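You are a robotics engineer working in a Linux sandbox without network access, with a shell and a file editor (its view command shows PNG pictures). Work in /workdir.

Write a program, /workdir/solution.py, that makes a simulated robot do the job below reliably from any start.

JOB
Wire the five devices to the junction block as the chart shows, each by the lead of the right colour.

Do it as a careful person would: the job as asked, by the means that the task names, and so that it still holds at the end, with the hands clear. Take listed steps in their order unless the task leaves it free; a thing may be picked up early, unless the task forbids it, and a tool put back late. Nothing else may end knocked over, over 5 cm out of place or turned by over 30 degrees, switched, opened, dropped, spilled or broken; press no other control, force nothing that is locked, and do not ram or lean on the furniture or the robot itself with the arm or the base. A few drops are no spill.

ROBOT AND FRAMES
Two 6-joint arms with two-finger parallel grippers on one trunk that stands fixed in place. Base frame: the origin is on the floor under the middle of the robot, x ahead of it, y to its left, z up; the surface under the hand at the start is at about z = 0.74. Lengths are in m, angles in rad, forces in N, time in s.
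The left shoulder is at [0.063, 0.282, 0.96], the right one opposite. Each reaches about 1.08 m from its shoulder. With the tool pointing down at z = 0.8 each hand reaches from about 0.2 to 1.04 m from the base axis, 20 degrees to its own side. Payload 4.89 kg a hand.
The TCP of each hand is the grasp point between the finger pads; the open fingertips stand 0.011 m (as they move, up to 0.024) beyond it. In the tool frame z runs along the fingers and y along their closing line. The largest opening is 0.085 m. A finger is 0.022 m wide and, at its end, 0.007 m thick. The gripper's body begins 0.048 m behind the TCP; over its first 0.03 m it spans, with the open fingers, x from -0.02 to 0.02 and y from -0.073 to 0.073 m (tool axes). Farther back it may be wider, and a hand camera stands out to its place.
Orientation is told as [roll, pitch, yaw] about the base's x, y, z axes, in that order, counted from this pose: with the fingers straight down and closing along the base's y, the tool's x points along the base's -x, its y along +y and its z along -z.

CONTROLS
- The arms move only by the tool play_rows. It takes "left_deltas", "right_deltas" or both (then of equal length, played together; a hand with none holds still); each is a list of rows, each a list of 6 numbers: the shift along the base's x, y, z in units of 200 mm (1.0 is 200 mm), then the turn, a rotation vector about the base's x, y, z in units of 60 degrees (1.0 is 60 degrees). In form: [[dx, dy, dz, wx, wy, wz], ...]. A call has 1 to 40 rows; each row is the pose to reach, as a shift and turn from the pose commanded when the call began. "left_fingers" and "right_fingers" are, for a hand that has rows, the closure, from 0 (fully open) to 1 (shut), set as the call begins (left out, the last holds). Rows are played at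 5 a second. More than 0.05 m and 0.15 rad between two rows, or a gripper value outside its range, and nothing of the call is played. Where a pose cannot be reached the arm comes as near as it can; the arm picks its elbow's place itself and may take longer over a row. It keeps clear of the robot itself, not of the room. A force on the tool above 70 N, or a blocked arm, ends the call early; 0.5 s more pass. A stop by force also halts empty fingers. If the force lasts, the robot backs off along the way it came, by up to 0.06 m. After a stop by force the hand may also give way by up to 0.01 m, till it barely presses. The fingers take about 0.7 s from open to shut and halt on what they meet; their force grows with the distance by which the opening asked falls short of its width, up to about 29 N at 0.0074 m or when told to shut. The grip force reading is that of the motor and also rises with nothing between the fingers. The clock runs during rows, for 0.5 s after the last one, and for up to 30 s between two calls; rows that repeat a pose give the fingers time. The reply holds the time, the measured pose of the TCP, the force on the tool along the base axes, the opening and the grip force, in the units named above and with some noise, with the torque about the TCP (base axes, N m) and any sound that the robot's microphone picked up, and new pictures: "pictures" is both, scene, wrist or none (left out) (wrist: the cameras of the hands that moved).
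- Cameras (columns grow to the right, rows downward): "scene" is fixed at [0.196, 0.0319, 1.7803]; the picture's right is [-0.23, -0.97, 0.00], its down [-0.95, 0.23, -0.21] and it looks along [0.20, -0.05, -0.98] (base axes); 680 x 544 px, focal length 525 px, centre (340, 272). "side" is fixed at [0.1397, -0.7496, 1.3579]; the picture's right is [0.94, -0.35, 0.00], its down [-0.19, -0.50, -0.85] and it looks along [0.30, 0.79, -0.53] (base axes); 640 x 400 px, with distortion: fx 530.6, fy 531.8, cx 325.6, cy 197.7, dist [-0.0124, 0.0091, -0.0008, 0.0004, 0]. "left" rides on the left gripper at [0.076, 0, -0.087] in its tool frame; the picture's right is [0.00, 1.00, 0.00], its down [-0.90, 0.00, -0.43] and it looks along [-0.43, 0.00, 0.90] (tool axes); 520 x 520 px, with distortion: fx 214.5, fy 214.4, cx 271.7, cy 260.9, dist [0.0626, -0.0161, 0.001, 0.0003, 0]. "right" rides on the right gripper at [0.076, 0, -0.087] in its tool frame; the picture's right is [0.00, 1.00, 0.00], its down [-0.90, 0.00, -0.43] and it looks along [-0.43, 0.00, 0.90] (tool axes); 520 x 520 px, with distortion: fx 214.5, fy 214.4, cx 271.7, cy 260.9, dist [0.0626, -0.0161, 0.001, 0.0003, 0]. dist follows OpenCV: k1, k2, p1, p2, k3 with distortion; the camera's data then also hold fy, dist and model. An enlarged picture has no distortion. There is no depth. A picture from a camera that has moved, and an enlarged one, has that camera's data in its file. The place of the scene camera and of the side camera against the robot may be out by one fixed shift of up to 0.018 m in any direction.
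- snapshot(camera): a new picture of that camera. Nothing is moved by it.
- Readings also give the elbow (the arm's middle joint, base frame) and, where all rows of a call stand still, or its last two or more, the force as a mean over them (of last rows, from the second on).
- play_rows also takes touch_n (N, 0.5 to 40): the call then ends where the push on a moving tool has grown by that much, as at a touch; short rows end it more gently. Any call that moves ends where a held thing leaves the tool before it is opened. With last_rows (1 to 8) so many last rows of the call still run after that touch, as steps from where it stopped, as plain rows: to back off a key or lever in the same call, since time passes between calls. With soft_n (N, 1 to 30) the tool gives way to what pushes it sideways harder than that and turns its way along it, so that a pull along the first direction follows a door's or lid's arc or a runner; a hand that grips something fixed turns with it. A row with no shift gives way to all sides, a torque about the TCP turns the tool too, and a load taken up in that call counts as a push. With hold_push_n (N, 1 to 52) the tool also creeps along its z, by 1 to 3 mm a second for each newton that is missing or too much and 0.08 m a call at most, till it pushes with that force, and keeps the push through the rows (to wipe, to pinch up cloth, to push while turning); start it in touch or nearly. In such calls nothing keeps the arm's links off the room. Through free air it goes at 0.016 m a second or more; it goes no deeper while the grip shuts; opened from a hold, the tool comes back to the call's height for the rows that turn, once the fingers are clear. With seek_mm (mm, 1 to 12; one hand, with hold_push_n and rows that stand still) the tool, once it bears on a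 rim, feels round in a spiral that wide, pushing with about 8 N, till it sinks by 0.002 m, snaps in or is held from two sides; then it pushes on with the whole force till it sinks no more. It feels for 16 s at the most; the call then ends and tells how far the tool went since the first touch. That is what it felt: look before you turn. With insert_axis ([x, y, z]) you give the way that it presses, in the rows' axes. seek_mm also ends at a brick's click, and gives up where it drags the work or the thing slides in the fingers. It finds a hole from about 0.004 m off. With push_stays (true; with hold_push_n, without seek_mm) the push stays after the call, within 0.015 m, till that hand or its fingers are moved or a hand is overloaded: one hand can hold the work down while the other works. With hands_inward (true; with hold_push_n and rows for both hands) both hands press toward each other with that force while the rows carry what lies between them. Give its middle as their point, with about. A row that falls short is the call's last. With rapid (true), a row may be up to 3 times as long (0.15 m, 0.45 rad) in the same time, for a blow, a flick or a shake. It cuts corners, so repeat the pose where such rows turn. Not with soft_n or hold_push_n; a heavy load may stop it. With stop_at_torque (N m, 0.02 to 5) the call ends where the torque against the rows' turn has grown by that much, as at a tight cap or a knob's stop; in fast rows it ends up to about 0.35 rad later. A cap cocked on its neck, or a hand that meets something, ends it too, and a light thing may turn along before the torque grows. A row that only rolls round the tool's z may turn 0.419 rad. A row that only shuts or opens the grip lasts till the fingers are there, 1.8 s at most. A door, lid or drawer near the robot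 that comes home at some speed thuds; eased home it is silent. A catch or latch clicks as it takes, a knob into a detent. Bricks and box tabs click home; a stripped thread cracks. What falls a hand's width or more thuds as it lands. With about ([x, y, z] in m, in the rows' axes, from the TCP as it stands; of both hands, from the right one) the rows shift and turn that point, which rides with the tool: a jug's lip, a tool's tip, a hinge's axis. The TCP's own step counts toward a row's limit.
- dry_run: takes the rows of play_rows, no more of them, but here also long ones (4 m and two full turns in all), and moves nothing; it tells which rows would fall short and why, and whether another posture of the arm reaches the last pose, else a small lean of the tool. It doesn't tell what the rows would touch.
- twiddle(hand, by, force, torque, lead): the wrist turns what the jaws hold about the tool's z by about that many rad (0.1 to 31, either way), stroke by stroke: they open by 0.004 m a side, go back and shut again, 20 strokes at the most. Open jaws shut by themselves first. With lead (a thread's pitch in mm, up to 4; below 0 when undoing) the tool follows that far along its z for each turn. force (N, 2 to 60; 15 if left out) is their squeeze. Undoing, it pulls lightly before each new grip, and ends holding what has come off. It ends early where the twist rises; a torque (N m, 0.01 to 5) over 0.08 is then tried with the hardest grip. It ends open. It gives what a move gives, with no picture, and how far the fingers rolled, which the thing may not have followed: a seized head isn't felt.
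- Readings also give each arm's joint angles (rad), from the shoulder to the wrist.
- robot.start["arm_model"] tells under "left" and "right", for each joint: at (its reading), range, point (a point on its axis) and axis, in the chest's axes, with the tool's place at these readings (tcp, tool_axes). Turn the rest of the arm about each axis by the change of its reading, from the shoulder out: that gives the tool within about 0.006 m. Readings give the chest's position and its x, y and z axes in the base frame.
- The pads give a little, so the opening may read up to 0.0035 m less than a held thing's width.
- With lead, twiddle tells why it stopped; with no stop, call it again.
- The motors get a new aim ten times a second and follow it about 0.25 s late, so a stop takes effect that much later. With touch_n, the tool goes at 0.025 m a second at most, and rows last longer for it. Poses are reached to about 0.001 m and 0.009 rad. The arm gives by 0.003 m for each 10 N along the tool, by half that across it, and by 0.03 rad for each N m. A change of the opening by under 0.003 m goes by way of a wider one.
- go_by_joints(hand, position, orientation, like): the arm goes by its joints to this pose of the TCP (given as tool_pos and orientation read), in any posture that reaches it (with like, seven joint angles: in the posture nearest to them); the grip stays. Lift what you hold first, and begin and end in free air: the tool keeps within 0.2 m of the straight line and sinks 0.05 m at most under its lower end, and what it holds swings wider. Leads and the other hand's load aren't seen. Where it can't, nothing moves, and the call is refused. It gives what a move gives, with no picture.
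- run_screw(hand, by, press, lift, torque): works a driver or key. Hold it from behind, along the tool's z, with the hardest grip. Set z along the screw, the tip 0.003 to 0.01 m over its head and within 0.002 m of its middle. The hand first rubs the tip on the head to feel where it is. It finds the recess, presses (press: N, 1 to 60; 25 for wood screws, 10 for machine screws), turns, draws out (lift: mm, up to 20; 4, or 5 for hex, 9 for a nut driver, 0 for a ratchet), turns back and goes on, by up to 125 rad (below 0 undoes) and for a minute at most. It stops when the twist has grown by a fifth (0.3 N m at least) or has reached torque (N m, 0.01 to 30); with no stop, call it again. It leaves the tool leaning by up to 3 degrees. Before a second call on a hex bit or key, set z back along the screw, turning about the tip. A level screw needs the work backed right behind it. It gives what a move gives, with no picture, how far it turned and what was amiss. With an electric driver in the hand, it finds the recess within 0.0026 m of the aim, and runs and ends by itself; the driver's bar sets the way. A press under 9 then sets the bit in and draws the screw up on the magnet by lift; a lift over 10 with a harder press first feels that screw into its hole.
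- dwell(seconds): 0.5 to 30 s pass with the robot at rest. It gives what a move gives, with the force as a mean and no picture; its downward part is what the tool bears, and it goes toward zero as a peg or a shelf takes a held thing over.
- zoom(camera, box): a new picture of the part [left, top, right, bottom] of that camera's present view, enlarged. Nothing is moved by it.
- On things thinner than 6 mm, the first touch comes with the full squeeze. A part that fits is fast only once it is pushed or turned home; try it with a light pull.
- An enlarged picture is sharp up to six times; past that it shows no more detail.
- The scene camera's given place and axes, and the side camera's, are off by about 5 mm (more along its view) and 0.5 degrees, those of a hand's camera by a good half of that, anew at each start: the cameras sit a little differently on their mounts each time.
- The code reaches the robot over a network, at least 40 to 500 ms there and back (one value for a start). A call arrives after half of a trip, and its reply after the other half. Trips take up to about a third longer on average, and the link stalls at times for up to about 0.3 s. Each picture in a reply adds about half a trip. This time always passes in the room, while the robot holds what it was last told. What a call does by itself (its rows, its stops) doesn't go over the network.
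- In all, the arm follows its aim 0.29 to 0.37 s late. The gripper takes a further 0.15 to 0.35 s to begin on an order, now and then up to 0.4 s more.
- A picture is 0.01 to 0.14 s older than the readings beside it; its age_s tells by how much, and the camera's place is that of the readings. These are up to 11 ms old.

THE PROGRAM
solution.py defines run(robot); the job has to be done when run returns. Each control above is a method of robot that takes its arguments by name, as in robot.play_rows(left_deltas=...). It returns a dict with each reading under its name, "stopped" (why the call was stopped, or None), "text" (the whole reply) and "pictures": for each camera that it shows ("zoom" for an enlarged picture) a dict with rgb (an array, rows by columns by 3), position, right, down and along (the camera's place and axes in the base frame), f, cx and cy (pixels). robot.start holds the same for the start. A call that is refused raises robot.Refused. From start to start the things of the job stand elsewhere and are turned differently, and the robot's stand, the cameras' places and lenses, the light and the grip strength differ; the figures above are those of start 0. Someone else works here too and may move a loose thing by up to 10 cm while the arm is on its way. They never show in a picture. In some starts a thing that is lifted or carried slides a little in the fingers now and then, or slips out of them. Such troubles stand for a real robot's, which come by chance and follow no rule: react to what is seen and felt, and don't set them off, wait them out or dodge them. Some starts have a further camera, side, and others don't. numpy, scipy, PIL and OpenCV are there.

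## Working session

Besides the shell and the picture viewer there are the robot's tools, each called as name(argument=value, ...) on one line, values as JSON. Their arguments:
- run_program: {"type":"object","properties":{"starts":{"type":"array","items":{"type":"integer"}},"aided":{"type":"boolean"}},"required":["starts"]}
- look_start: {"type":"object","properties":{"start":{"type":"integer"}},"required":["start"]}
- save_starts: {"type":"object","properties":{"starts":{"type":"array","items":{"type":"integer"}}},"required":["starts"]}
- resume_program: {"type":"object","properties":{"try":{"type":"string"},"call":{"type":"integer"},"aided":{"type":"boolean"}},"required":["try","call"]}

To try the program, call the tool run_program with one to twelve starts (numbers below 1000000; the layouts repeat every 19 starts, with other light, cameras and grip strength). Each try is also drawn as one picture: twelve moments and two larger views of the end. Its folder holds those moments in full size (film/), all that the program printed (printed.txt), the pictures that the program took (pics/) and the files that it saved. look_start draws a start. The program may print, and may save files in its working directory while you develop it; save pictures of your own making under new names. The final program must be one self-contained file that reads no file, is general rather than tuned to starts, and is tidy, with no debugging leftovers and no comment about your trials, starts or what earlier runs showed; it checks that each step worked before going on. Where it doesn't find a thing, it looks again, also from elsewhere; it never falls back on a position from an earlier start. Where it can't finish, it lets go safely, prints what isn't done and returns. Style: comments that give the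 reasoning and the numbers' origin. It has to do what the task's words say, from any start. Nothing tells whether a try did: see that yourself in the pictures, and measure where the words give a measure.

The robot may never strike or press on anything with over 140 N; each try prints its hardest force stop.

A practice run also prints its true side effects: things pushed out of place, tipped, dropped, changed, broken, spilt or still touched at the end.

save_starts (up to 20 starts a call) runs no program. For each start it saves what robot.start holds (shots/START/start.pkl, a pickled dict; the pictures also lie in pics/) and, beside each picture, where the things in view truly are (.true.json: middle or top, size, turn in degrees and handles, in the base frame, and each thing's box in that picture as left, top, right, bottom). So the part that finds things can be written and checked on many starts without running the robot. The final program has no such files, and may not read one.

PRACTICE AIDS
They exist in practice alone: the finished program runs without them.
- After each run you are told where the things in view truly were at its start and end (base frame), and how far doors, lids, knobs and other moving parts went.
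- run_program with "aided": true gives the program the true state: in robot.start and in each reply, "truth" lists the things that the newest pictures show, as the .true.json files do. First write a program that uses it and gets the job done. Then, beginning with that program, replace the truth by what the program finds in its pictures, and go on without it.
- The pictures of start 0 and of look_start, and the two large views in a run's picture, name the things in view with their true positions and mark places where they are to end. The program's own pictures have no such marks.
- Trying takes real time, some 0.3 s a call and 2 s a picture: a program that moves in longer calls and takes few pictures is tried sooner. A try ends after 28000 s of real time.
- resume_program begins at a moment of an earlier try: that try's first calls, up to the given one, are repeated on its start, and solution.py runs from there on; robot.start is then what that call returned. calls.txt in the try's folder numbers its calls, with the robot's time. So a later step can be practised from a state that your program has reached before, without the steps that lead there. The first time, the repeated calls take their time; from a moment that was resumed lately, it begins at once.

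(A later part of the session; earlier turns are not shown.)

View /workdir/v/a.png

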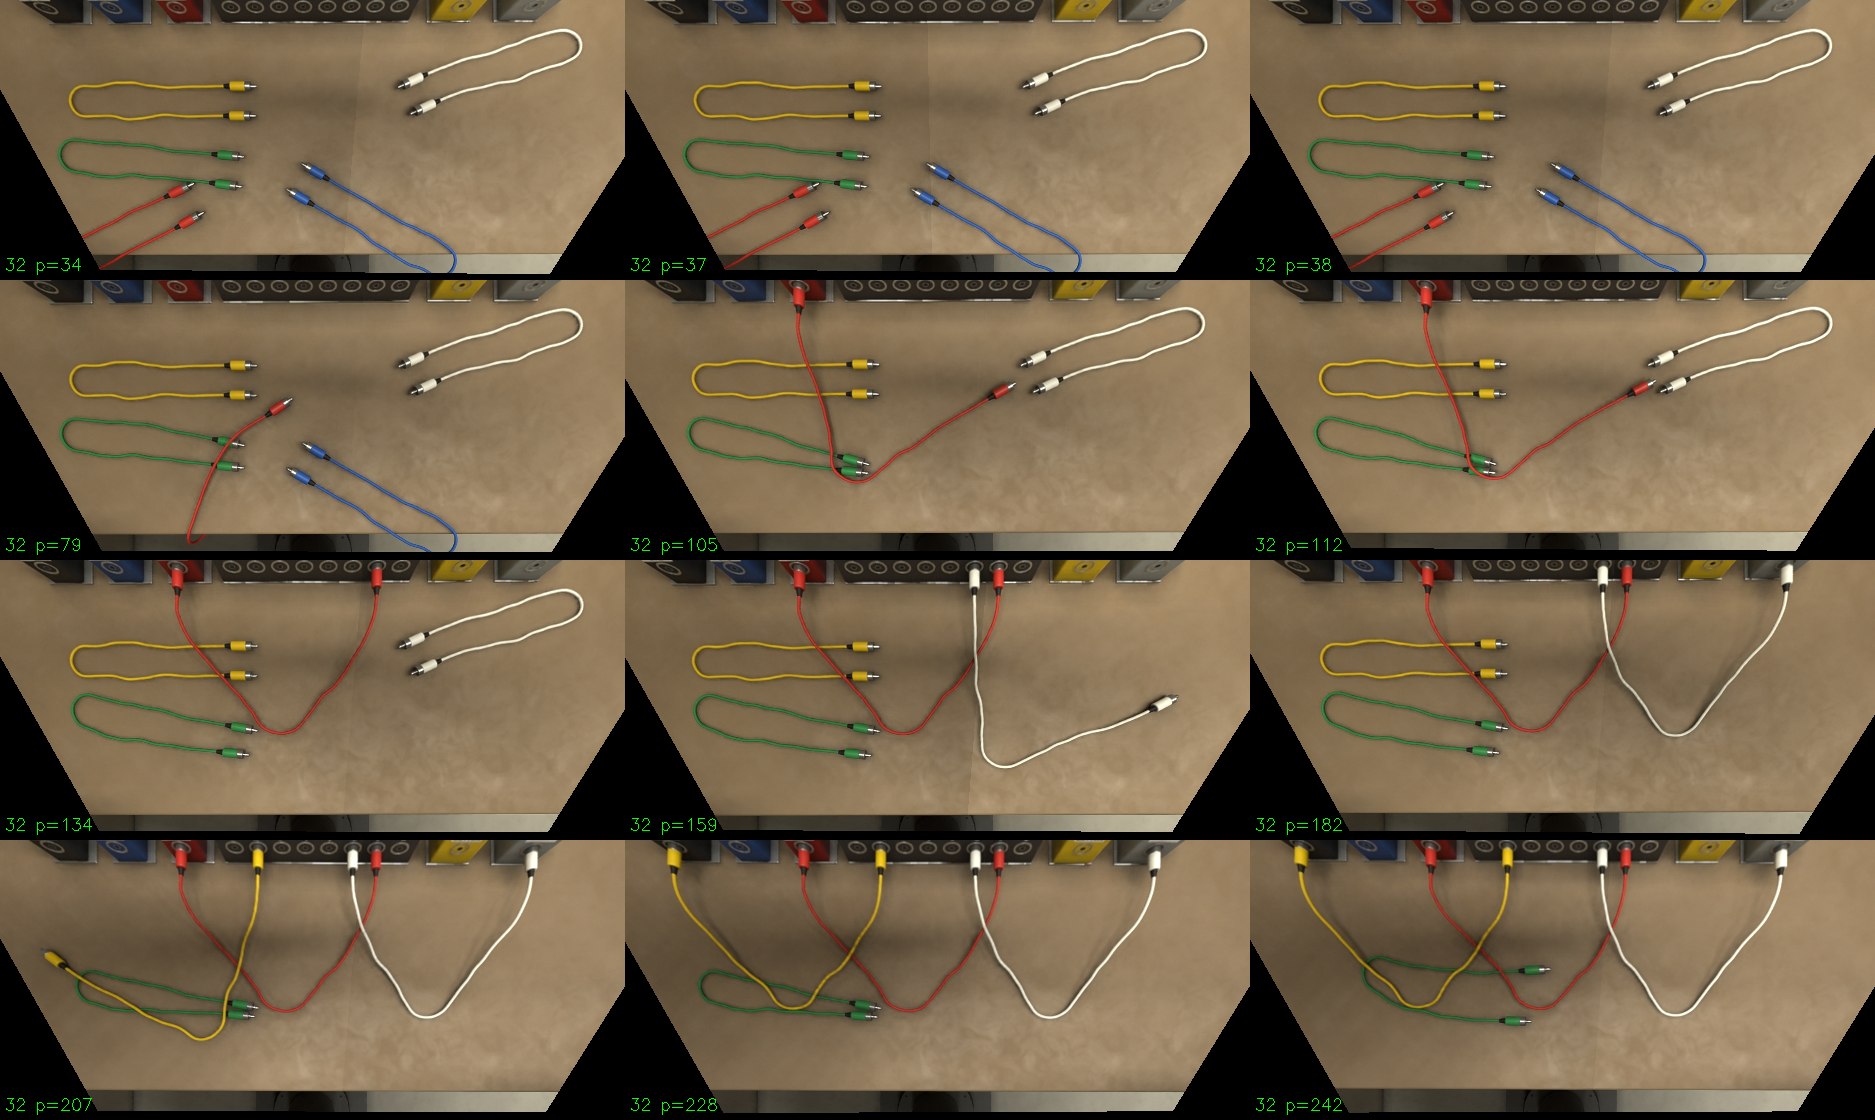

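View /workdir/runs/034_start232/film.png

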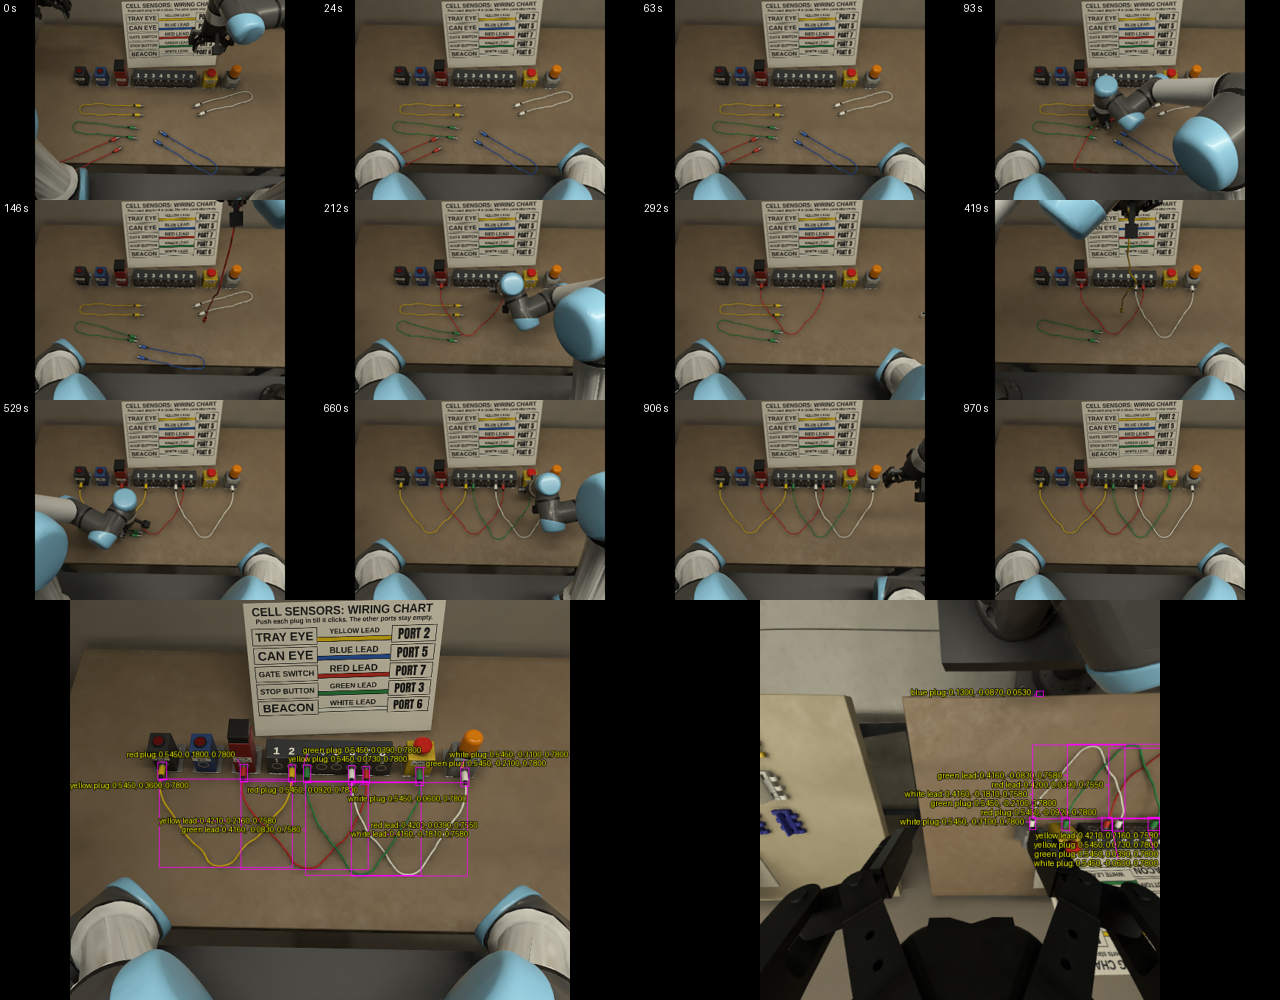

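```bash
cd /workdir/dev; cat src/50_job.py
```

```text
# ------------------------------------------------------------------ the job

class Stuck(Exception):
    """The job can't go on."""


class Job:
    """The two arms, and all that is known of the row and of the work done so far."""

    def __init__(self, robot):
        self.sounds = set()
        self.arms = [Arm(robot, hand, self.sounds) for hand in HANDS]
        self.arm = self.arms[1]
        self.row = None
        self.faces = {}                         # pictures of the row's front: the hand that took each
        self.wiring = {}                        # colour: the numbers of its two sockets
        self.seats = {}                         # socket's number: the arm that saw its plug home, and where
        self.proud = set()                      # sockets whose plugs stood out at the last look
        self.failures = dict.fromkeys(TINTS, 0)     # rounds since a plug of that colour went in
        self.lead = None                        # the colour that is being wired
        self.chance = np.random.default_rng(0)

    # ---- moving about

    def park(self):
        rest = Pose((0.33, 0.5 * self.arm.side, 1.12))
        if np.linalg.norm(self.arm.pose.position - rest.position) > 0.02:
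            self.go(rest, OPEN, rest=0)

    def use(self, arm):
        """Only one arm at a time is over the table."""
        if arm is not self.arm:
            self.park()
        self.arm = arm

    def way_to(self, target, opening):
        """The lowest way to a pose on which the hand keeps clear of the row."""
        start, outline = self.arm.pose, hand_outline(opening)
        least = 0.8 * min(0.03, *(self.row.clearance(pose.points(outline)) for pose in (start, target)))
        for z in self.row.table + np.array([0.0, 0.12, 0.16, 0.21, 0.33]):
            way = [start.raised_to(z), target.raised_to(z), target]
            if all(self.row.clearance(pose.points(outline)) > least for pose in steps([start] + way, 0.02, 0.15)):
                break
        return way

    def go(self, target, opening=None, rest=2):
        """Move the empty hand to a pose. The fingers move meanwhile, where there is room for that."""
        arm, row = self.arm, self.row
        if not row:
            return arm.move([target], opening, rest=rest)
        widest = max(arm.width, opening or 0)
        if opening and row.clearance(arm.pose.points(hand_outline(widest))) < 0.005:
            arm.move([arm.pose.raised_to(row.table + 0.2)], rest=0)
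        if opening and row.clearance(target.points(hand_outline(widest))) < 0.025:
            arm.grip(opening)
            widest = opening
        return arm.move(self.way_to(target, widest), opening, rest=rest)

    def carry(self, way, widths):
        """Take what is held along a way; False if its lead has caught on something or it is lost.

        A latch lets go at 9 N, so the hand stops at 4. A jolt that is over at once doesn't count.
        """
        arm = self.arm
        poses = steps([arm.pose] + way, 0.02, 0.13)
        for _ in range(4):
            if arm.move(poses, touch_n=4):
                return arm.holds(widths)
            note("   jolt", arm.pose.values[:4], arm.force, arm.width)
            if np.linalg.norm(arm.force) > 3 or not arm.holds(widths):
                break
            poses = poses[np.argmin([np.linalg.norm(pose.values - arm.pose.values) for pose in poses]):]
        return False

    def choose_arm(self, way):
        """Use an arm that reaches all these poses; False if neither does.

        A wrist turns 2 rad toward its own side at the most; else the nearer arm is the better.
        """
        yaw = way[0].yaw
        side = -yaw if abs(yaw) > 1.75 else np.mean([pose.position[1] for pose in way]) + 0.1 * self.arm.side
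        for arm in sorted(self.arms, key=lambda arm: -side * arm.side):
            self.use(arm)
            if arm.reaches(way):
                return True
        return False

    # ---- looking

    def find_block(self):
        for arm, x, y in zip(self.arms * 2, (0.42, 0.42, 0.48, 0.36), (0, 0, 0.1, -0.1)):
            self.use(arm)
            self.go(Pose((x, y, 1.0), 0, 0.75), OPEN)
            ports = find_ports([arm.zoom(left, 50, 280) for left in (0, 240)])
            if ports is not None:
                return ports
        raise Stuck("the junction block is not to be seen")

    def survey(self):
        """Find the sockets, and with their help the errors of the two hand cameras."""
        ports = self.find_block()
        centre, left = ports.mean(0), unit((ports[0] - ports[-1]) * [1, 1, 0])
        yaw = np.arctan2(-left[0], left[1])
        for outer, turn in ((0.29, 0.52), (0.35, 0.3), (0.22, 0.65)):
            for arm in self.arms:
                self.use(arm)
                for along, way, lean in ((0.04, 1, 0.45), (0.0, -1, 0.85), (outer, 1, 0.85), (outer, -1, 0.45)):
                    target = centre + arm.side * along * left
                    self.go(viewpoint(target, 0.26, 0.3 + lean, yaw + arm.side * way * turn, lean))
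                    self.faces[arm.look(target, 270)] = arm.hand
            ports = fit_sockets(self.faces, ports)[1]
            devices = find_device_sockets(self.faces, ports)
            first = int(((devices - centre) @ left > 0).sum())
            mounts, sockets, miss = fit_sockets(self.faces, np.insert(devices, first, ports, 0))
            note("row", *sockets[[0, 4, -1]], round(miss, 5))
            if len(devices) == len(TINTS) and miss < 0.0005:    # a good fit misses by 0.2 mm
                for arm in self.arms:
                    arm.mount = mounts[arm.hand]
                self.row = Row(sockets, first)
                return
        raise Stuck("the five devices' sockets are not to be made out")

    def read_chart(self):
        """Look at the chart over the block, from other places too till each row is read beyond doubt."""
        row = self.row
        for arm, along in zip(self.arms[::-1] * 3, (0, 0, -0.06, 0.06, -0.12, 0.12)):
            self.use(arm)
            self.go(placed(CAMERA, row.point(-0.14, along, 0.36), row.yaw - 2 * along, 0.85), OPEN)
            wide = arm.zoom(50, 20, 420)
            for picture in (arm.look(chart_middle(wide, 0.36), 300), wide):
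                tables = chart_likenesses(picture, row, self.faces)
                note("chart", tables and [(table.argmax(1), np.diff(np.sort(table))[:, -1].min().round(2)) for table in tables])
                # The right match leads the next by 0.2 or more, and no two rows name the same thing.
                if tables and all(np.diff(np.sort(table))[:, -1].min() > 0.12
                                  and len(set(table.argmax(1))) == len(table) for table in tables):
                    for lead, device, port in zip(*(table.argmax(1) for table in tables)):
                        self.wiring[list(TINTS)[lead]] = sorted((row.devices[device], row.ports[port]))
                    return
        raise Stuck("the chart is not to be read")

    def overview(self, along=0.0):
        if along:
            self.use(self.arms[0 if along > 0 else 1])
        self.go(Pose(self.row.point(-0.17, along, 0.34), self.row.yaw, 0.1), OPEN)
        middle = self.row.point(-0.2, along, 0)
        return TableView([self.arm.zoom(left, 15, 280) for left in (0, 240)], self.row,
                         middle - [0.24, 0.55, 0], middle + [0.24, 0.55, 0], 0.001)

    def close_view(self, point, yaw):
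        """A look from straight above, where the height of a thing does not shift its place."""
        most = 0.6 if point[0] < 0.36 else np.pi        # near the robot the hand must be beyond its camera
        self.go(viewpoint(point, 0.29, 0.0, np.clip(yaw, -most, most), 0.0), OPEN)
        return TableView([self.arm.look(point, 130)], self.row, point - 0.09, point + 0.09, 0.0005)

    def inspect(self, k):
        """How far the plug in socket k stands out; None if the socket is empty."""
        seat = self.row.seat(k)
        for turn in (0, 0.3, -0.3):             # a cable may be in the way
            self.go(viewpoint(seat, 0.26, 0.6, self.row.yaw + turn, 0.25))
            out = seated_plug(self.arm.look(seat, 87), seat, self.row.yaw)
            if out is not None:
                return out
        return None

    # ---- handling

    def take(self, pose, opening, widths, squeeze=0.0):
        """Lower the fingers to this pose and shut them; True if they hold something that wide."""
        arm = self.arm
        pose = Pose(pose.position, arm.pose.yaw + wrap(pose.yaw - arm.pose.yaw), pose.lean)
        if not (self.go(pose.shifted(0.05 * UP), opening, rest=1) and arm.move([pose.shifted(0.022 * UP)])):
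            return False
        arm.move([pose], step=0.002, rest=2, touch_n=4)
        high = arm.pose.position[2] - pose.position[2]
        if high < 0.005:                    # a cable under a fingertip keeps it 3 mm up
            arm.grip(squeeze)
        note("   take high", round(high, 4), "width", arm.width)
        if high < 0.005 and arm.holds(widths):
            return True
        self.let_go(opening)
        return False

    def let_go(self, opening=0.022):
        self.arm.relax()
        self.arm.grip(opening)
        self.arm.move([self.arm.pose.shifted(-0.06 * self.arm.pose.axes[:, 2])], step=0.02, rest=0)

    def socket_for(self, plug, view):
        """The left end of a U goes to the left socket, so that the cable gets no twist."""
        free = [k for k in self.wiring[plug.colour] if k not in self.row.filled]
        yaws = view.trace(plug)[1]
        curl = yaws[0] - yaws[-1]
        if abs(curl) < 1:                   # the bend is out of sight
            curl = sum(plug.local(other.centre)[1] for other in view.plugs_of(plug.colour))
        return free[-1] if curl > 0 else free[0]

    def before(self, k, held=HELD):
        """The pose in which a held plug is looked at before it goes into socket k."""
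        return placed(held, self.row.seat(k) - 0.06 * self.row.inward + 0.03 * UP, self.row.yaw, LEAN)

    def plan(self, start, k, layings):
        """The first of these layings that an arm reaches between start and socket k; or None."""
        ready = placed(HELD, self.row.seat(k), self.row.yaw, LEAN)
        return next((laying for laying in layings if self.choose_arm(
            [start.shifted(0.15 * UP), start] + sum(laying, []) + [self.before(k), ready])), None)

    def layings(self, colour, view, start, k):
        """Ways to lay a lead out 0.29 m wide.

        A stiff cable that has landed badly would do the same again, so after a failure the width
        and the hand's roll, which twists the cable, are left to chance.
        """
        width, roll = self.chance.uniform((0.19, -0.45), (0.33, 0.45)) if self.failures[colour] > 1 else (0.29, 0.0)
        return laying_ways(view, colour, start, k, sum(self.wiring[colour]) - k, width, roll)

    def connect(self, plug, view, crowding):
        """Take a plug and put it in. False if it lies so that it can't be taken."""
        row, colour = self.row, plug.colour
        k, grip = self.socket_for(plug, view), plug_grip(view, plug, crowding + 0.15)
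        if not grip:
            return False
        spread = max(np.linalg.norm(other.centre - plug.centre) for other in view.plugs_of(colour))
        if row.holding(colour) or (spread > 0.15 and np.linalg.norm(plug.centre - row.seat(k)) < 0.17):
            laying = self.plan(grip.pose, k, [()])      # the lead is laid out already
        else:
            laying = self.plan(grip.pose, k, self.layings(colour, view, grip.pose, k))
        if laying is None:
            note("   out of reach")
            return False
        close = self.close_view(plug.centre, plug.yaw)
        near = [other for other in close.plugs_of(colour)
                if np.linalg.norm(other.centre - plug.centre) < 0.012 and other.axis @ plug.axis > 0.8]
        if not near:                        # someone has moved it, or it is not to be made out there
            note("   gone")
            return self.failures[colour] % 2 == 1
        grip = plug_grip(close, near[0], crowding)
        if not grip:
            return False
        if not self.take(grip.pose, grip.opening, ON_PLUG):
            return self.failures[colour] % 2 == 1
        if self.deliver(colour, k, self.arm.pose.local(near[0].centre) * [1, 0, 1], laying, view):
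            self.failures[colour] = 0
        return True

    def lay_anew(self, colour, view):
        """If a lead's second plug is not to be had, the first is drawn and the lead laid out again."""
        row, (k,) = self.row, self.row.holding(colour)
        home = placed(HELD, row.seat(k), row.yaw, LEAN)
        drawn = home.shifted(-0.025 * row.inward)
        laying = self.plan(home, k, self.layings(colour, view, drawn, k))
        note("   anew", k, bool(laying))
        if laying and self.take(home, 0.022, ON_PLUG):
            if self.arm.move([drawn], step=0.002, touch_n=18):
                del row.filled[k]
                self.sounds.discard("pop")
                self.deliver(colour, k, HELD, laying, view)
            else:
                self.let_go()

    def deliver(self, colour, k, held, laying, view):
        """Bring the held plug to socket k and put it in. If that fails, it is laid down."""
        arm, before = self.arm, self.before(k, held)
        if laying:
            there = self.carry(laying[0], ON_PLUG) and arm.move(laying[1] + [before], step=0.015, rest=2)
        else:
            there = (self.carry([arm.pose.shifted(0.06 * UP)], ON_PLUG)
                     and self.carry(self.way_to(before, arm.width), ON_PLUG))
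        if not (there and arm.holds(ON_PLUG) and self.insert(k, held)):
            self.lay_down(colour, view)
            return False
        self.let_go()
        self.row.filled[k] = colour
        self.seats[k] = arm, self.inspect(k)
        if self.seats[k][1] is None:
            del self.row.filled[k]
        return k in self.row.filled

    def insert(self, k, held):
        """See how the plug sits in the fingers, and push it into socket k till it clicks."""
        arm, row = self.arm, self.row
        expected = arm.pose.points(held)
        centre, pitch, score = held_plug(arm.look(expected, 90), expected, arm.pose.yaw)
        note("   to", k, "held", 1000 * (centre - expected), round(pitch, 3), round(score, 2))
        if score < 0.45 or not -0.45 < pitch < 0.3:
            return False
        # The picture is good to 1 mm and 0.02 rad, like the grasp: only a clear difference counts.
        if abs(pitch) < 0.05 and np.linalg.norm(centre - expected) < 0.003:
            centre, pitch = expected, 0.0
        pin = centre + COLLAR_END * (np.cos(pitch) * heading(arm.pose.yaw) + np.sin(pitch) * UP)
        # The hand leans so as to level the plug. A socket forgives 0.1 rad, should room be short.
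        homes = (placed(arm.pose.local(pin) * [1, 0, 1], row.sockets[k], row.yaw, LEAN - pitch + left)
                 for left in (0.0, 0.05, 0.1))
        home = next((home for home in homes if row.clearance(home.points(hand_outline(arm.width))) > 0.001), None)
        if not home:
            note("   no room")
            return False
        note("   lean", round(home.lean, 2))
        ready = home.shifted(-0.018 * row.inward)
        arm.move([ready], step=0.02, rest=2)
        self.sounds.discard("snap")
        self.push(home, 15)
        if "snap" not in self.sounds and (home.position - arm.pose.position) @ row.inward < 0.006:
            self.push(home, 20)
        if "snap" not in self.sounds and arm.holds(ON_PLUG):    # the pin is on the rim: feel for the hole
            arm.stay(5, hold_push_n=17, seek_mm=4, insert_axis=row.inward.tolist())
            note("   sought", arm.width, arm.force, arm.pose.position - home.position, self.sounds)
            arm.relax()
        if "snap" not in self.sounds:
            arm.move([arm.pose.shifted(-0.025 * row.inward)], step=0.003)
            return False
        return True

    def push(self, home, force):
        """The latch takes at 12 N at the most, and at about 25 N the plug slides in the pads."""
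        if self.arm.holds(ON_PLUG):
            self.arm.move([home.shifted(0.01 * self.row.inward)], step=0.001, rest=2, touch_n=force)
        note("   pushed", self.arm.width, self.arm.force, self.arm.pose.position - home.position, self.sounds)

    def lay_down(self, colour, view):
        """Put a plug that is badly held or has caught on a clear spot nearby, to be taken anew."""
        arm = self.arm
        if arm.width > ON_CABLE[0]:
            spots, costs = view.spots(view.clutter(colour))
            spot = spots[np.argmin(costs + 3 * np.linalg.norm((spots - arm.pose.position)[:, :2], axis=1))]
            pose = placed(HELD, spot + 0.008 * UP, arm.pose.yaw, LEAN)
            note("   lay down", spot)
            self.carry(self.way_to(pose.shifted(0.04 * UP), arm.width) + [pose], (ON_CABLE[0], ON_PLUG[1]))
            self.let_go()

    def shift(self, ends):
        """Pinch the cable of one of these ends, and lay that end on a clear spot; False if none will do."""
        # What has not helped is not done over and over: chance plays a growing part in the choice.
        noise = 0.06 * (self.failures[self.lead] - 1)
        shifts = sorted((shift for end in ends for shift in end.shifts()),
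                        key=lambda shift: shift.cost + noise * self.chance.random())
        for _ in range(15):
            if not shifts:
                break
            best = shifts[0]
            if self.choose_arm([best.grip.pose.shifted(0.15 * UP), best.grip.pose] + best.way):
                self.carry_out(best)
                return True
            shifts = [shift for shift in shifts
                      if shift.turn != best.turn or np.linalg.norm(shift.point - best.point) > 0.04]
        note("   no pinch")
        return False

    def carry_out(self, shift):
        arm, point = self.arm, shift.point
        note("   shift", shift.info, round(shift.cost, 2), shift.grip.pose.values[:4], "->", shift.way[-1].values[:4], "top", round(shift.way[2].position[2], 3))
        for _ in range(2):                  # a cable that arches up is not where it seemed from aside
            view = self.close_view(point, shift.grip.pose.yaw)
            found = view.on_cable(shift.colour, point, shift.yaw)
            if not found:
                note("   no cable there")
                return
            point, off = found[0], np.linalg.norm(found[0] - point)
            if off < 0.012:
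                break
        course = point + np.outer([-0.02, 0.02], heading(found[1]))
        grip = cable_grip(view, view.clutter(shift.colour, None, course), point, shift.yaw, shift.turn,
                          shift.grip.pose.lean)
        note("   close", round(grip.room, 3), round(grip.crowding, 2), point - shift.point)
        if grip.room > 0.002 and self.take(grip.pose, grip.opening, ON_CABLE, 0.001):
            low, high = (pose.shifted(grip.pose.position - shift.grip.pose.position) for pose in shift.way[:2])
            if not self.carry([low, high] + shift.way[2:], ON_CABLE):
                arm.move([arm.pose.shifted(min(low.position[2] - arm.pose.position[2], 0) * UP)], touch_n=4)
            self.let_go(0.018)

    # ---- the work, step by step

    def check_row(self):
        """Look at every plug that was put in, and press home those that have been drawn out a bit."""
        row = self.row
        self.sounds.discard("pop")
        for k in sorted(row.filled, key=lambda k: (self.seats[k][0] is not self.arm, k)):
            arm, seat = self.seats[k]
            seat = min(seat, 0.0003)                        # it may not have been quite home at the first look
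            self.use(arm)
            home = placed(HELD, row.seat(k), row.yaw, LEAN)
            self.proud.add(k)
            for presses_left in (3, 2, 1, 0):
                out = self.inspect(k)
                note("   check", k, out, seat)
                if out is None:
                    del row.filled[k]
                if out is None or out - seat < 0.0007:      # two looks at a plug differ by 0.5 mm at most
                    self.proud.discard(k)
                    break
                if presses_left and self.take(home.shifted(-out * row.inward), 0.022, ON_PLUG):
                    self.push(home, 17)
                    self.let_go()
                    seat = min(out, seat + 0.001)           # if the press doesn't move it, it was home

    def unwired(self):
        return [colour for colour in self.wiring if len(self.row.holding(colour)) < 2]

    def loose(self):
        return {colour for colour in self.wiring if not self.row.holding(colour)}

    def margin(self, colour, view):
        """How far a loose lead is from the table's near edge; less than 0 if it hangs over."""
        depths = [self.row.local(FreeEnd(view, plug).course())[:, 0].min() for plug in view.plugs_of(colour)]
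        return min(depths, default=0.0) - self.row.edge

    def urgency(self, colour, view):
        """Leads are wired from the row outward, since each one comes to lie on those farther out.

        One that is begun is finished first, unless another may slide off the table or it won't go.
        """
        row = self.row
        urgency = max((row.local(plug.centre)[0] for plug in view.plugs_of(colour)), default=row.edge + 0.03)
        if row.holding(colour):
            urgency += 1
        else:
            margin = self.margin(colour, view)
            note("     outermost", colour, round(margin, 3))
            urgency = 2.3 - margin if margin < 0.015 else urgency
        return urgency + 0.5 * (colour == self.lead) - 3 * (self.failures[colour] // 9)

    def whole_view(self, colour, view):
        """This view, or one from farther aside if the lead runs out of it at a side."""
        plugs = view.plugs_of(colour)
        course = max((view.trace(plug)[0] for plug in plugs), key=len, default=())
        if 0 < len(course) < 90 and abs((course[-1] - view.pictures[0].position) @ self.row.left) > 0.2:
            aside = self.overview(np.clip(self.row.local(course[-1])[1], -0.3, 0.3))
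            note("   aside", colour, len(course), len(aside.plugs_of(colour)))
            if len(aside.plugs_of(colour)) >= len(plugs):
                return aside
        return view

    def goes_first(self, upper, lower, view):
        """Whether a loose lead that lies across another one is to be lifted before it.

        Left lying, it would be carried off; only a lead that hangs over the edge can't wait for that.
        If the two are woven together, either one draws the other up by its bend. That pushes the
        other's plugs outward, so the lead whose plugs are nearer to the edge goes first.
        """
        note("   pile", upper, "on", lower, "woven", lower in view.above(view.plugs_of(upper)))
        if lower not in view.above(view.plugs_of(upper)):
            return self.margin(lower, view) >= 0
        plugs = view.plugs_of(upper) + view.plugs_of(lower)
        return min(plugs, key=lambda plug: self.row.local(plug.centre)[0]).colour == upper

    def next_lead(self, view):
        """The most urgent lead, or else one that is in its way."""
        colour = max(self.unwired(), key=lambda colour: self.urgency(colour, view))
        for _ in range(0 if self.row.holding(colour) else 3):       # a pile may be several deep
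            view = self.whole_view(colour, view)
            uppers = [upper for upper in sorted(view.above(view.plugs_of(colour)) & self.loose())
                      if self.failures[upper] < 4 and self.goes_first(upper, colour, view)]
            if not uppers:
                break
            colour = uppers[0]
        return colour

    def work_on(self, colour, view):
        """One step with this lead: put a plug in, or else lay it so that it can be taken."""
        row, failures = self.row, self.failures[colour]
        if not view.plugs_of(colour):
            sides = (self.overview(along) for along in (0.3 * self.arm.side, -0.3 * self.arm.side))
            view = next((side for side in sides if side.plugs_of(colour)), view)
        # An end that is on top has the least cable to be drawn from under others. Else the nearer is taken.
        plugs = sorted(view.plugs_of(colour), key=lambda plug: len(view.above([plug]) & self.loose())
                       + np.linalg.norm(plug.centre - row.seat(self.socket_for(plug, view))))
        if row.holding(colour) and failures % 5 == 0:
            plugs = []                      # four rounds have not helped
        # A cable next to the plug is mostly just pushed aside; that is risked once shifts have failed.
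        crowding = min(0.15 + 0.2 * failures, 0.85)
        if (any(self.connect(plug, view, crowding) for plug in plugs)
                or self.shift([FreeEnd(view, plug) for plug in plugs])):
            return
        if row.holding(colour):
            self.lay_anew(colour, view)
        else:                               # nothing is left but to take it with what lies on it
            any(self.connect(plug, view, np.inf) for plug in plugs)

    def wire(self):
        """Ten rounds would do if every plug lay free; the rest are for shifting leads and for slips."""
        self.row.edge = self.overview().near_edge()
        note("edge", self.row.edge)
        for _ in range(50):
            view = self.overview()
            self.lead = self.next_lead(view)
            self.failures[self.lead] += 1
            note("ROUND", _, self.lead, self.failures[self.lead], "clock", self.arm.robot.clock)
            if self.failures[self.lead] > 18:
                break
            self.work_on(self.lead, view)
            if "pop" in self.sounds or not self.unwired():
                self.check_row()
            if not self.unwired():
                return
        self.check_row()

    def withdraw(self):
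        """Set down whatever is still in the hand, and take the arm away."""
        arm = self.arm
        if self.row and arm.holds((ON_CABLE[0], ON_PLUG[1])):
            depth, along, _ = self.row.local(arm.pose.position)
            arm.relax()
            arm.move([Pose(self.row.point(min(depth, -0.08), along, 0.03), arm.pose.yaw, arm.pose.lean)],
                     step=0.005, touch_n=4)
            self.let_go()
        self.park()

    def undone(self):
        if not self.wiring:
            return ["no lead is wired"]
        row = self.row
        return ([f"the {colour} lead has {len(row.holding(colour))} of its 2 plugs in" for colour in self.unwired()]
                + [f"a {row.filled[k]} plug may not be quite home" for k in self.proud if k in row.filled])


def run(robot):
    job = Job(robot)
    try:
        job.survey()
        job.read_chart()
        job.wire()
    except Exception as trouble:            # whatever it is, the hand must still let go and leave
        print(f"Stopped ({type(trouble).__name__}): {trouble}")
    try:
        job.withdraw()
    except robot.Refused as trouble:
        print("The arm could not be taken away:", trouble)
    undone = job.undone()
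    print("Not done: " + "; ".join(undone) if undone else "All five devices are wired as the chart shows.")
```

```bash
cd /workdir; python3 - <<'E'
from PIL import Image
import glob
fs=sorted(glob.glob('runs/034_start232/film/*.png'))[2:6]
ims=[Image.open(f).convert('RGB') for f in fs]
w,h=ims[0].size
o=Image.new('RGB',(2*w,2*h))
for i,m in enumerate(ims): o.paste(m,((i%2)*w,(i//2)*h))
o.save('v/a.png'); print(o.size)
E
ls runs/034_start232/pics | sed -n 1,80p | tr '\n' ' '; cat dev/src/45_grips.py
```

```text
(1280, 800)
000_left.json 000_left.png 000_right.json 000_right.png 000_scene.json 000_scene.png 000_side.json 000_side.png 004_zoom.json 004_zoom.png 005_zoom.json 005_zoom.png 008_zoom.json 008_zoom.png 010_zoom.json 010_zoom.png 013_zoom.json 013_zoom.png 015_zoom.json 015_zoom.png 019_zoom.json 019_zoom.png 022_zoom.json 022_zoom.png 024_zoom.json 024_zoom.png 027_zoom.json 027_zoom.png 030_zoom.json 030_zoom.png 031_zoom.json 031_zoom.png 033_zoom.json 033_zoom.png 034_zoom.json 034_zoom.png 037_zoom.json 037_zoom.png 038_zoom.json 038_zoom.png 042_zoom.json 042_zoom.png 043_zoom.json 043_zoom.png 065_zoom.json 065_zoom.png 078_zoom.json 078_zoom.png 079_zoom.json 079_zoom.png 083_zoom.json 083_zoom.png 094_zoom.json 094_zoom.png 101_zoom.json 101_zoom.png 104_zoom.json 104_zoom.png 105_zoom.json 105_zoom.png 108_zoom.json 108_zoom.png 111_zoom.json 111_zoom.png 112_zoom.json 112_zoom.png 115_zoom.json 115_zoom.png 123_zoom.json 123_zoom.png 131_zoom.json 131_zoom.png 133_zoom.json 133_zoom.png 134_zoom.json 134_zoom.png 138_zoom.json 138_zoom.png 149_zoom.json 149_zoom.png 

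# ------------------------------------------------------------------ where to take hold

HEEL = np.array([0.011, 0.0, 0.024])    # the fingertips' edge that is lowest when the hand leans back
FINGER = 0.007                          # a fingertip's thickness
# The openings that are read with a barrel and with a cable between the pads, which give a little.
ON_PLUG, ON_CABLE = (0.012, 0.0155), (0.0012, 0.007)
# With less lean the gripper's body meets the tall devices; with more, the pads hold too little.
LEAN = 0.42
# The middle of a held plug's barrel in the tool's axes: 7 mm ahead of the heel, 6.3 mm above it.
HELD = HEEL + np.array([0.007, 0.0, 0.0063]) @ Pose(np.zeros(3), 0, LEAN).axes


class Grip:
    """A place for the open fingers on the table, on either side of something round.

    Each finger keeps the widest gap that leaves it clear of other leads. crowding tells how much
    of them is still under or between the fingers: 0 is nothing, 1 is all over.
    """

    def __init__(self, view, clutter, point, yaw, lean, radius):
        axis, side = heading(yaw), np.cross(UP, heading(yaw))
        point = np.array([point[0], point[1], view.row.table + CABLE_R])
        gaps, self.crowding = [], 0.0
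        for sign in (1, -1):
            aside = radius + np.arange(0.002, 0.0145, 0.001)
            under = view.at(clutter, point + np.linspace(-0.011, 0.011, 12)[:, None, None] * axis
                            + sign * aside[:, None] * side).mean(0)
            costs = {gap: np.sort(under[aside < radius + gap + FINGER + 0.0015])[-3:].mean()
                     for gap in (0.0055, 0.0035, 0.002)}
            gaps.append(min(costs, key=lambda gap: costs[gap] - 10 * gap))
            self.crowding = max(self.crowding, costs[gaps[-1]])
        self.opening = 2 * radius + sum(gaps)
        heel = point - 0.007 * np.sign(lean) * axis + (gaps[0] - gaps[1]) / 2 * side
        heel[2] = view.row.table + 0.0007
        self.pose = placed(HEEL * [np.sign(lean), 1, 1], heel, yaw, lean)
        self.room = view.row.clearance(self.pose.points(hand_outline(self.opening)))


def plug_grip(view, plug, most_crowding):
    """The grip on a plug's barrel; None if the row or another lead is in the way."""
    grip = Grip(view, view.clutter(plug.colour, plug), plug.centre, plug.yaw, LEAN, BARREL_R)
    covered = view.covered(plug.colour, plug.points(patch(np.arange(-0.018, 0.01, 0.001), (0,), BARREL_R)))
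    note(f"   {plug.colour} plug", plug.centre, round(plug.yaw, 2), "score", round(plug.score, 2), "room", round(grip.room, 3), "crowding", round(grip.crowding, 2), "covered", covered.sum())
    crowding = max(grip.crowding, 1.5 * (covered.sum() > 2))    # a cable across it is worse than any beside it
    return grip if grip.room > 0.004 and crowding < most_crowding else None


def cable_grip(view, clutter, point, yaw, turn, lean):
    """A pinch of a cable that runs along yaw, with the hand turned by turn against it."""
    return Grip(view, clutter, point, wrap(yaw + turn), lean, CABLE_R + 0.014 * abs(np.sin(turn)))


class FreeEnd:
    """The end of a lead that has to be laid elsewhere before its plug can be taken.

    points run along its cable from the plug on, yaws are their headings toward it, and beyond is
    the cable's length up to it.
    """

    def __init__(self, view, plug):
        self.view, self.row, self.colour, self.plug = view, view.row, plug.colour, plug
        self.anchors = [self.row.seat(k) + BOOT_END * self.row.inward for k in self.row.holding(plug.colour)]
        self.points, yaws = view.trace(plug)
        self.yaws = yaws + np.pi
        self.beyond = 0.005 * np.arange(len(yaws))
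        self.clutter = view.clutter(plug.colour, plug, self.points[:30])
        self.spots, self.spot_costs = view.spots(self.clutter)

    def course(self):
        """The lead up to its bend at least. What is out of sight of that half runs straight on."""
        unseen = max(CABLE_LENGTH / 2 - self.beyond[-1], 0)
        return np.vstack([self.plug.centre, self.points, self.points[-1] - unseen * heading(self.yaws[-1])])

    def retreat(self, i):
        """How far the lead must be drawn back to get the end beyond point i from under others."""
        along = np.arange(BOOT_END, BARREL_END, 0.001)
        points = np.vstack([self.plug.points(patch(along, (0,), BARREL_R)), self.points[:i]])
        from_tip = PIN_END - np.append(along, BOOT_END - self.beyond[:i])
        covered = from_tip[self.view.covered(self.colour, points)]
        return covered.max() + 0.005 if len(covered) and covered.max() < 0.08 else 0.0

    def landings(self, i):
        """Ways to lay the plug down when point i is held: (cost, swing, the point's top, its end).

        The cable is stiff and the table slippery, so what is beyond the pinch keeps its shape.
        """
        row, plug, pinch = self.row, self.plug, self.points[i]
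        length = np.linalg.norm((plug.centre - pinch)[:2])
        costs = self.spot_costs + 0.6 * np.abs(np.linalg.norm(self.spots - plug.centre, axis=1) - 0.06)
        # The lead's other plug follows lengthwise like a trailer, so only a sideways step parts them.
        for other in self.view.plugs_of(self.colour):
            if other is not plug:
                apart = other.local(self.spots)[:, 1] * np.sign(other.local(plug.centre)[1])
                costs = costs + 8 * np.clip(0.045 - apart, 0, 0.05)
        options = []
        for swing in np.arange(-2.0, 2.1, 0.25):
            rotation = Rotation.from_euler("z", swing)
            toward = rotation.apply(plug.centre - pinch) * [1, 1, 0]
            ends = self.spots - toward
            # Lifted by about its length the end hangs free; it is laid out as the hand comes down.
            tops = ends + max(1 - 0.07 / length, 0) * toward + 0.8 * length * UP
            cost = costs + 0.06 * abs(swing) + 0.3 * max(abs(wrap(plug.yaw + swing - row.yaw)) - 1.5, 0)
            cost = cost + 10 * (cramped(self.spots, plug.yaw + swing, LEAN) + cramped(ends, 0, 0.05))
            for anchor in self.anchors:                 # 6 cm of slack are left toward the socket
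                span = np.maximum(np.linalg.norm(ends - anchor, axis=1), np.linalg.norm(tops - anchor, axis=1))
                cost = cost + 20 * np.maximum(span - (CABLE_LENGTH - self.beyond[i] - 0.06), 0)
            rest = [pinch] if self.anchors else self.course()   # a loose lead stays on the table
            depths = row.local(ends)[:, :1] + rotation.apply(np.subtract(rest, pinch)) @ row.inward
            cost = cost + 2 * (np.maximum(row.edge + 0.04 - depths.min(1), 0) + np.maximum(depths.max(1) + 0.06, 0))
            options += [(cost[n], swing, tops[n], ends[n]) for n in np.argsort(cost)[:3]]
        return sorted(options, key=lambda option: option[0])

    def shifts(self):
        """All the ways to pinch the cable and lay the end on a clear spot."""
        for i in range(5, min(len(self.points) - 3, 60), 3):
            if (self.row.local(self.points[i])[0] < self.row.edge + 0.02
                    or self.anchors and self.beyond[i] > CABLE_LENGTH - 0.12):
                continue
            landings = self.landings(i)
            for turn in (0, 0.6, -0.6, np.pi, np.pi + 0.6, np.pi - 0.6):
                shift = Shift(self, i, turn, landings)
                if shift.way:
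                    yield shift


class Shift:
    """A pinch of a free end's cable, and the way on which the hand then lays it down."""

    def __init__(self, end, i, turn, landings):
        self.colour, self.point, self.yaw, self.turn = end.colour, end.points[i], end.yaws[i], turn
        # A nearly upright hand pinches best, but near a shoulder it has to lean away from that.
        lean = -0.3 * np.sign(np.cos(self.yaw + turn)) if cramped(self.point, self.yaw + turn, 0.12) else 0.12
        self.grip = grip = cable_grip(end.view, end.clutter, self.point, self.yaw, turn, lean)
        self.way, pose = None, grip.pose
        if grip.room < 0.006:
            return
        back = end.retreat(i)
        # The nearer the pinch is to the plug, the surer the outcome; but it must hold no other lead.
        self.cost = (1.5 * end.beyond[i] + grip.crowding + back + 0.1 * abs(np.sin(turn)) + 0.02 * abs(pose.yaw)
                     + 0.5 * abs(lean) + 10 * cramped(self.point, pose.yaw, lean))
        for cost, swing, top, landing in landings:
            # The pads have turned a cable that they met askew; that turn is taken back.
            yaw = pose.yaw + swing - wrap(2 * turn) / 2
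            drawn = pose.shifted(0.004 * UP - back * heading(self.yaw))
            way = [drawn, drawn.shifted(0.016 * UP)]
            way += [placed(pose.local(self.point), point, yaw, pose.lean) for point in (top, landing + 0.006 * UP)]
            if all(end.row.clearance(step.points(hand_outline(0.01))) > 0.005
                   for step in steps([pose] + way, 0.05, 0.3)):
                self.way, self.cost = way, self.cost + cost
                self.info = [round(float(x), 3) for x in (i, turn, lean, back, grip.crowding, cost, swing)]  # note(
                return


def laying_ways(view, colour, start, k, other, width, roll):
    """Ways from the pose start that lift a lead by its plug, and lay it out before socket k.

    Merely dragged along, the second plug would end up anywhere, even over the edge. So the lead is
    lifted till it hangs free, and forward, or one that lies across it would catch behind the hand.
    The lower plug touches down on a clear spot about width toward the other socket. It is on the
    move by then, so that it trails: toppled the other way it would loop the cable and spring off.
    Then the hand sinks as fast as it moves on, which leaves an open V. Later ways ask for less reach.
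    """
    row = view.row
    anchor = row.point(BOOT_END - COLLAR_END, row.local(row.sockets[k])[1], CABLE_R)
    side = np.sign((row.sockets[other] - anchor) @ row.left)
    spots, costs = view.spots(view.others(colour))
    aside = side * (spots - anchor) @ row.left
    costs = costs + np.abs(aside - width) + 10 * cramped(spots, 1.3 * side, LEAN)
    raised = start.shifted(0.06 * UP - max(row.local(start.position)[0] + 0.1, 0) * row.inward)
    for forward, widest, run_up in ((0.2, 0.37, 0.12), (0.2, 0.27, 0.12), (0.1, 0.37, 0.08), (0.0, 0.22, 0.08)):
        depth, along, _ = row.local(start.position + forward * heading(start.yaw))
        depth, along = np.clip(depth, row.edge + 0.1, -0.12), np.clip(along, -0.35, 0.35)
        spot = spots[np.argmin(np.where((aside > 0.17) & (aside < widest), costs, np.inf))]
        half = (spot - anchor) / 2
        bend = anchor + half + side * np.cross(UP, unit(half)) * np.sqrt(max(CABLE_LENGTH ** 2 / 4 - half @ half, 0))
        beyond, onward = spot + run_up * side * row.left, unit(bend - spot)
        # The cable hangs 7 cm behind the plug that is held, and 0.5 m up the other just touches.
        line = ((beyond, 0.58), (beyond, 0.535), (spot + 0.04 * onward, 0.485), (spot + 0.1 * onward, 0.44),
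                (bend, 0.25))
        top, *down = (placed(HELD, point + 0.07 * row.inward + height * UP, row.yaw, LEAN, roll)
                      for point, height in line)
        note("   lay out", forward, spot, bend)
        yield ([raised, Pose(row.point(depth, along, 0.27), start.yaw, LEAN),
                Pose(row.point(-0.13, along, 0.58), row.yaw, LEAN), top], down)
```

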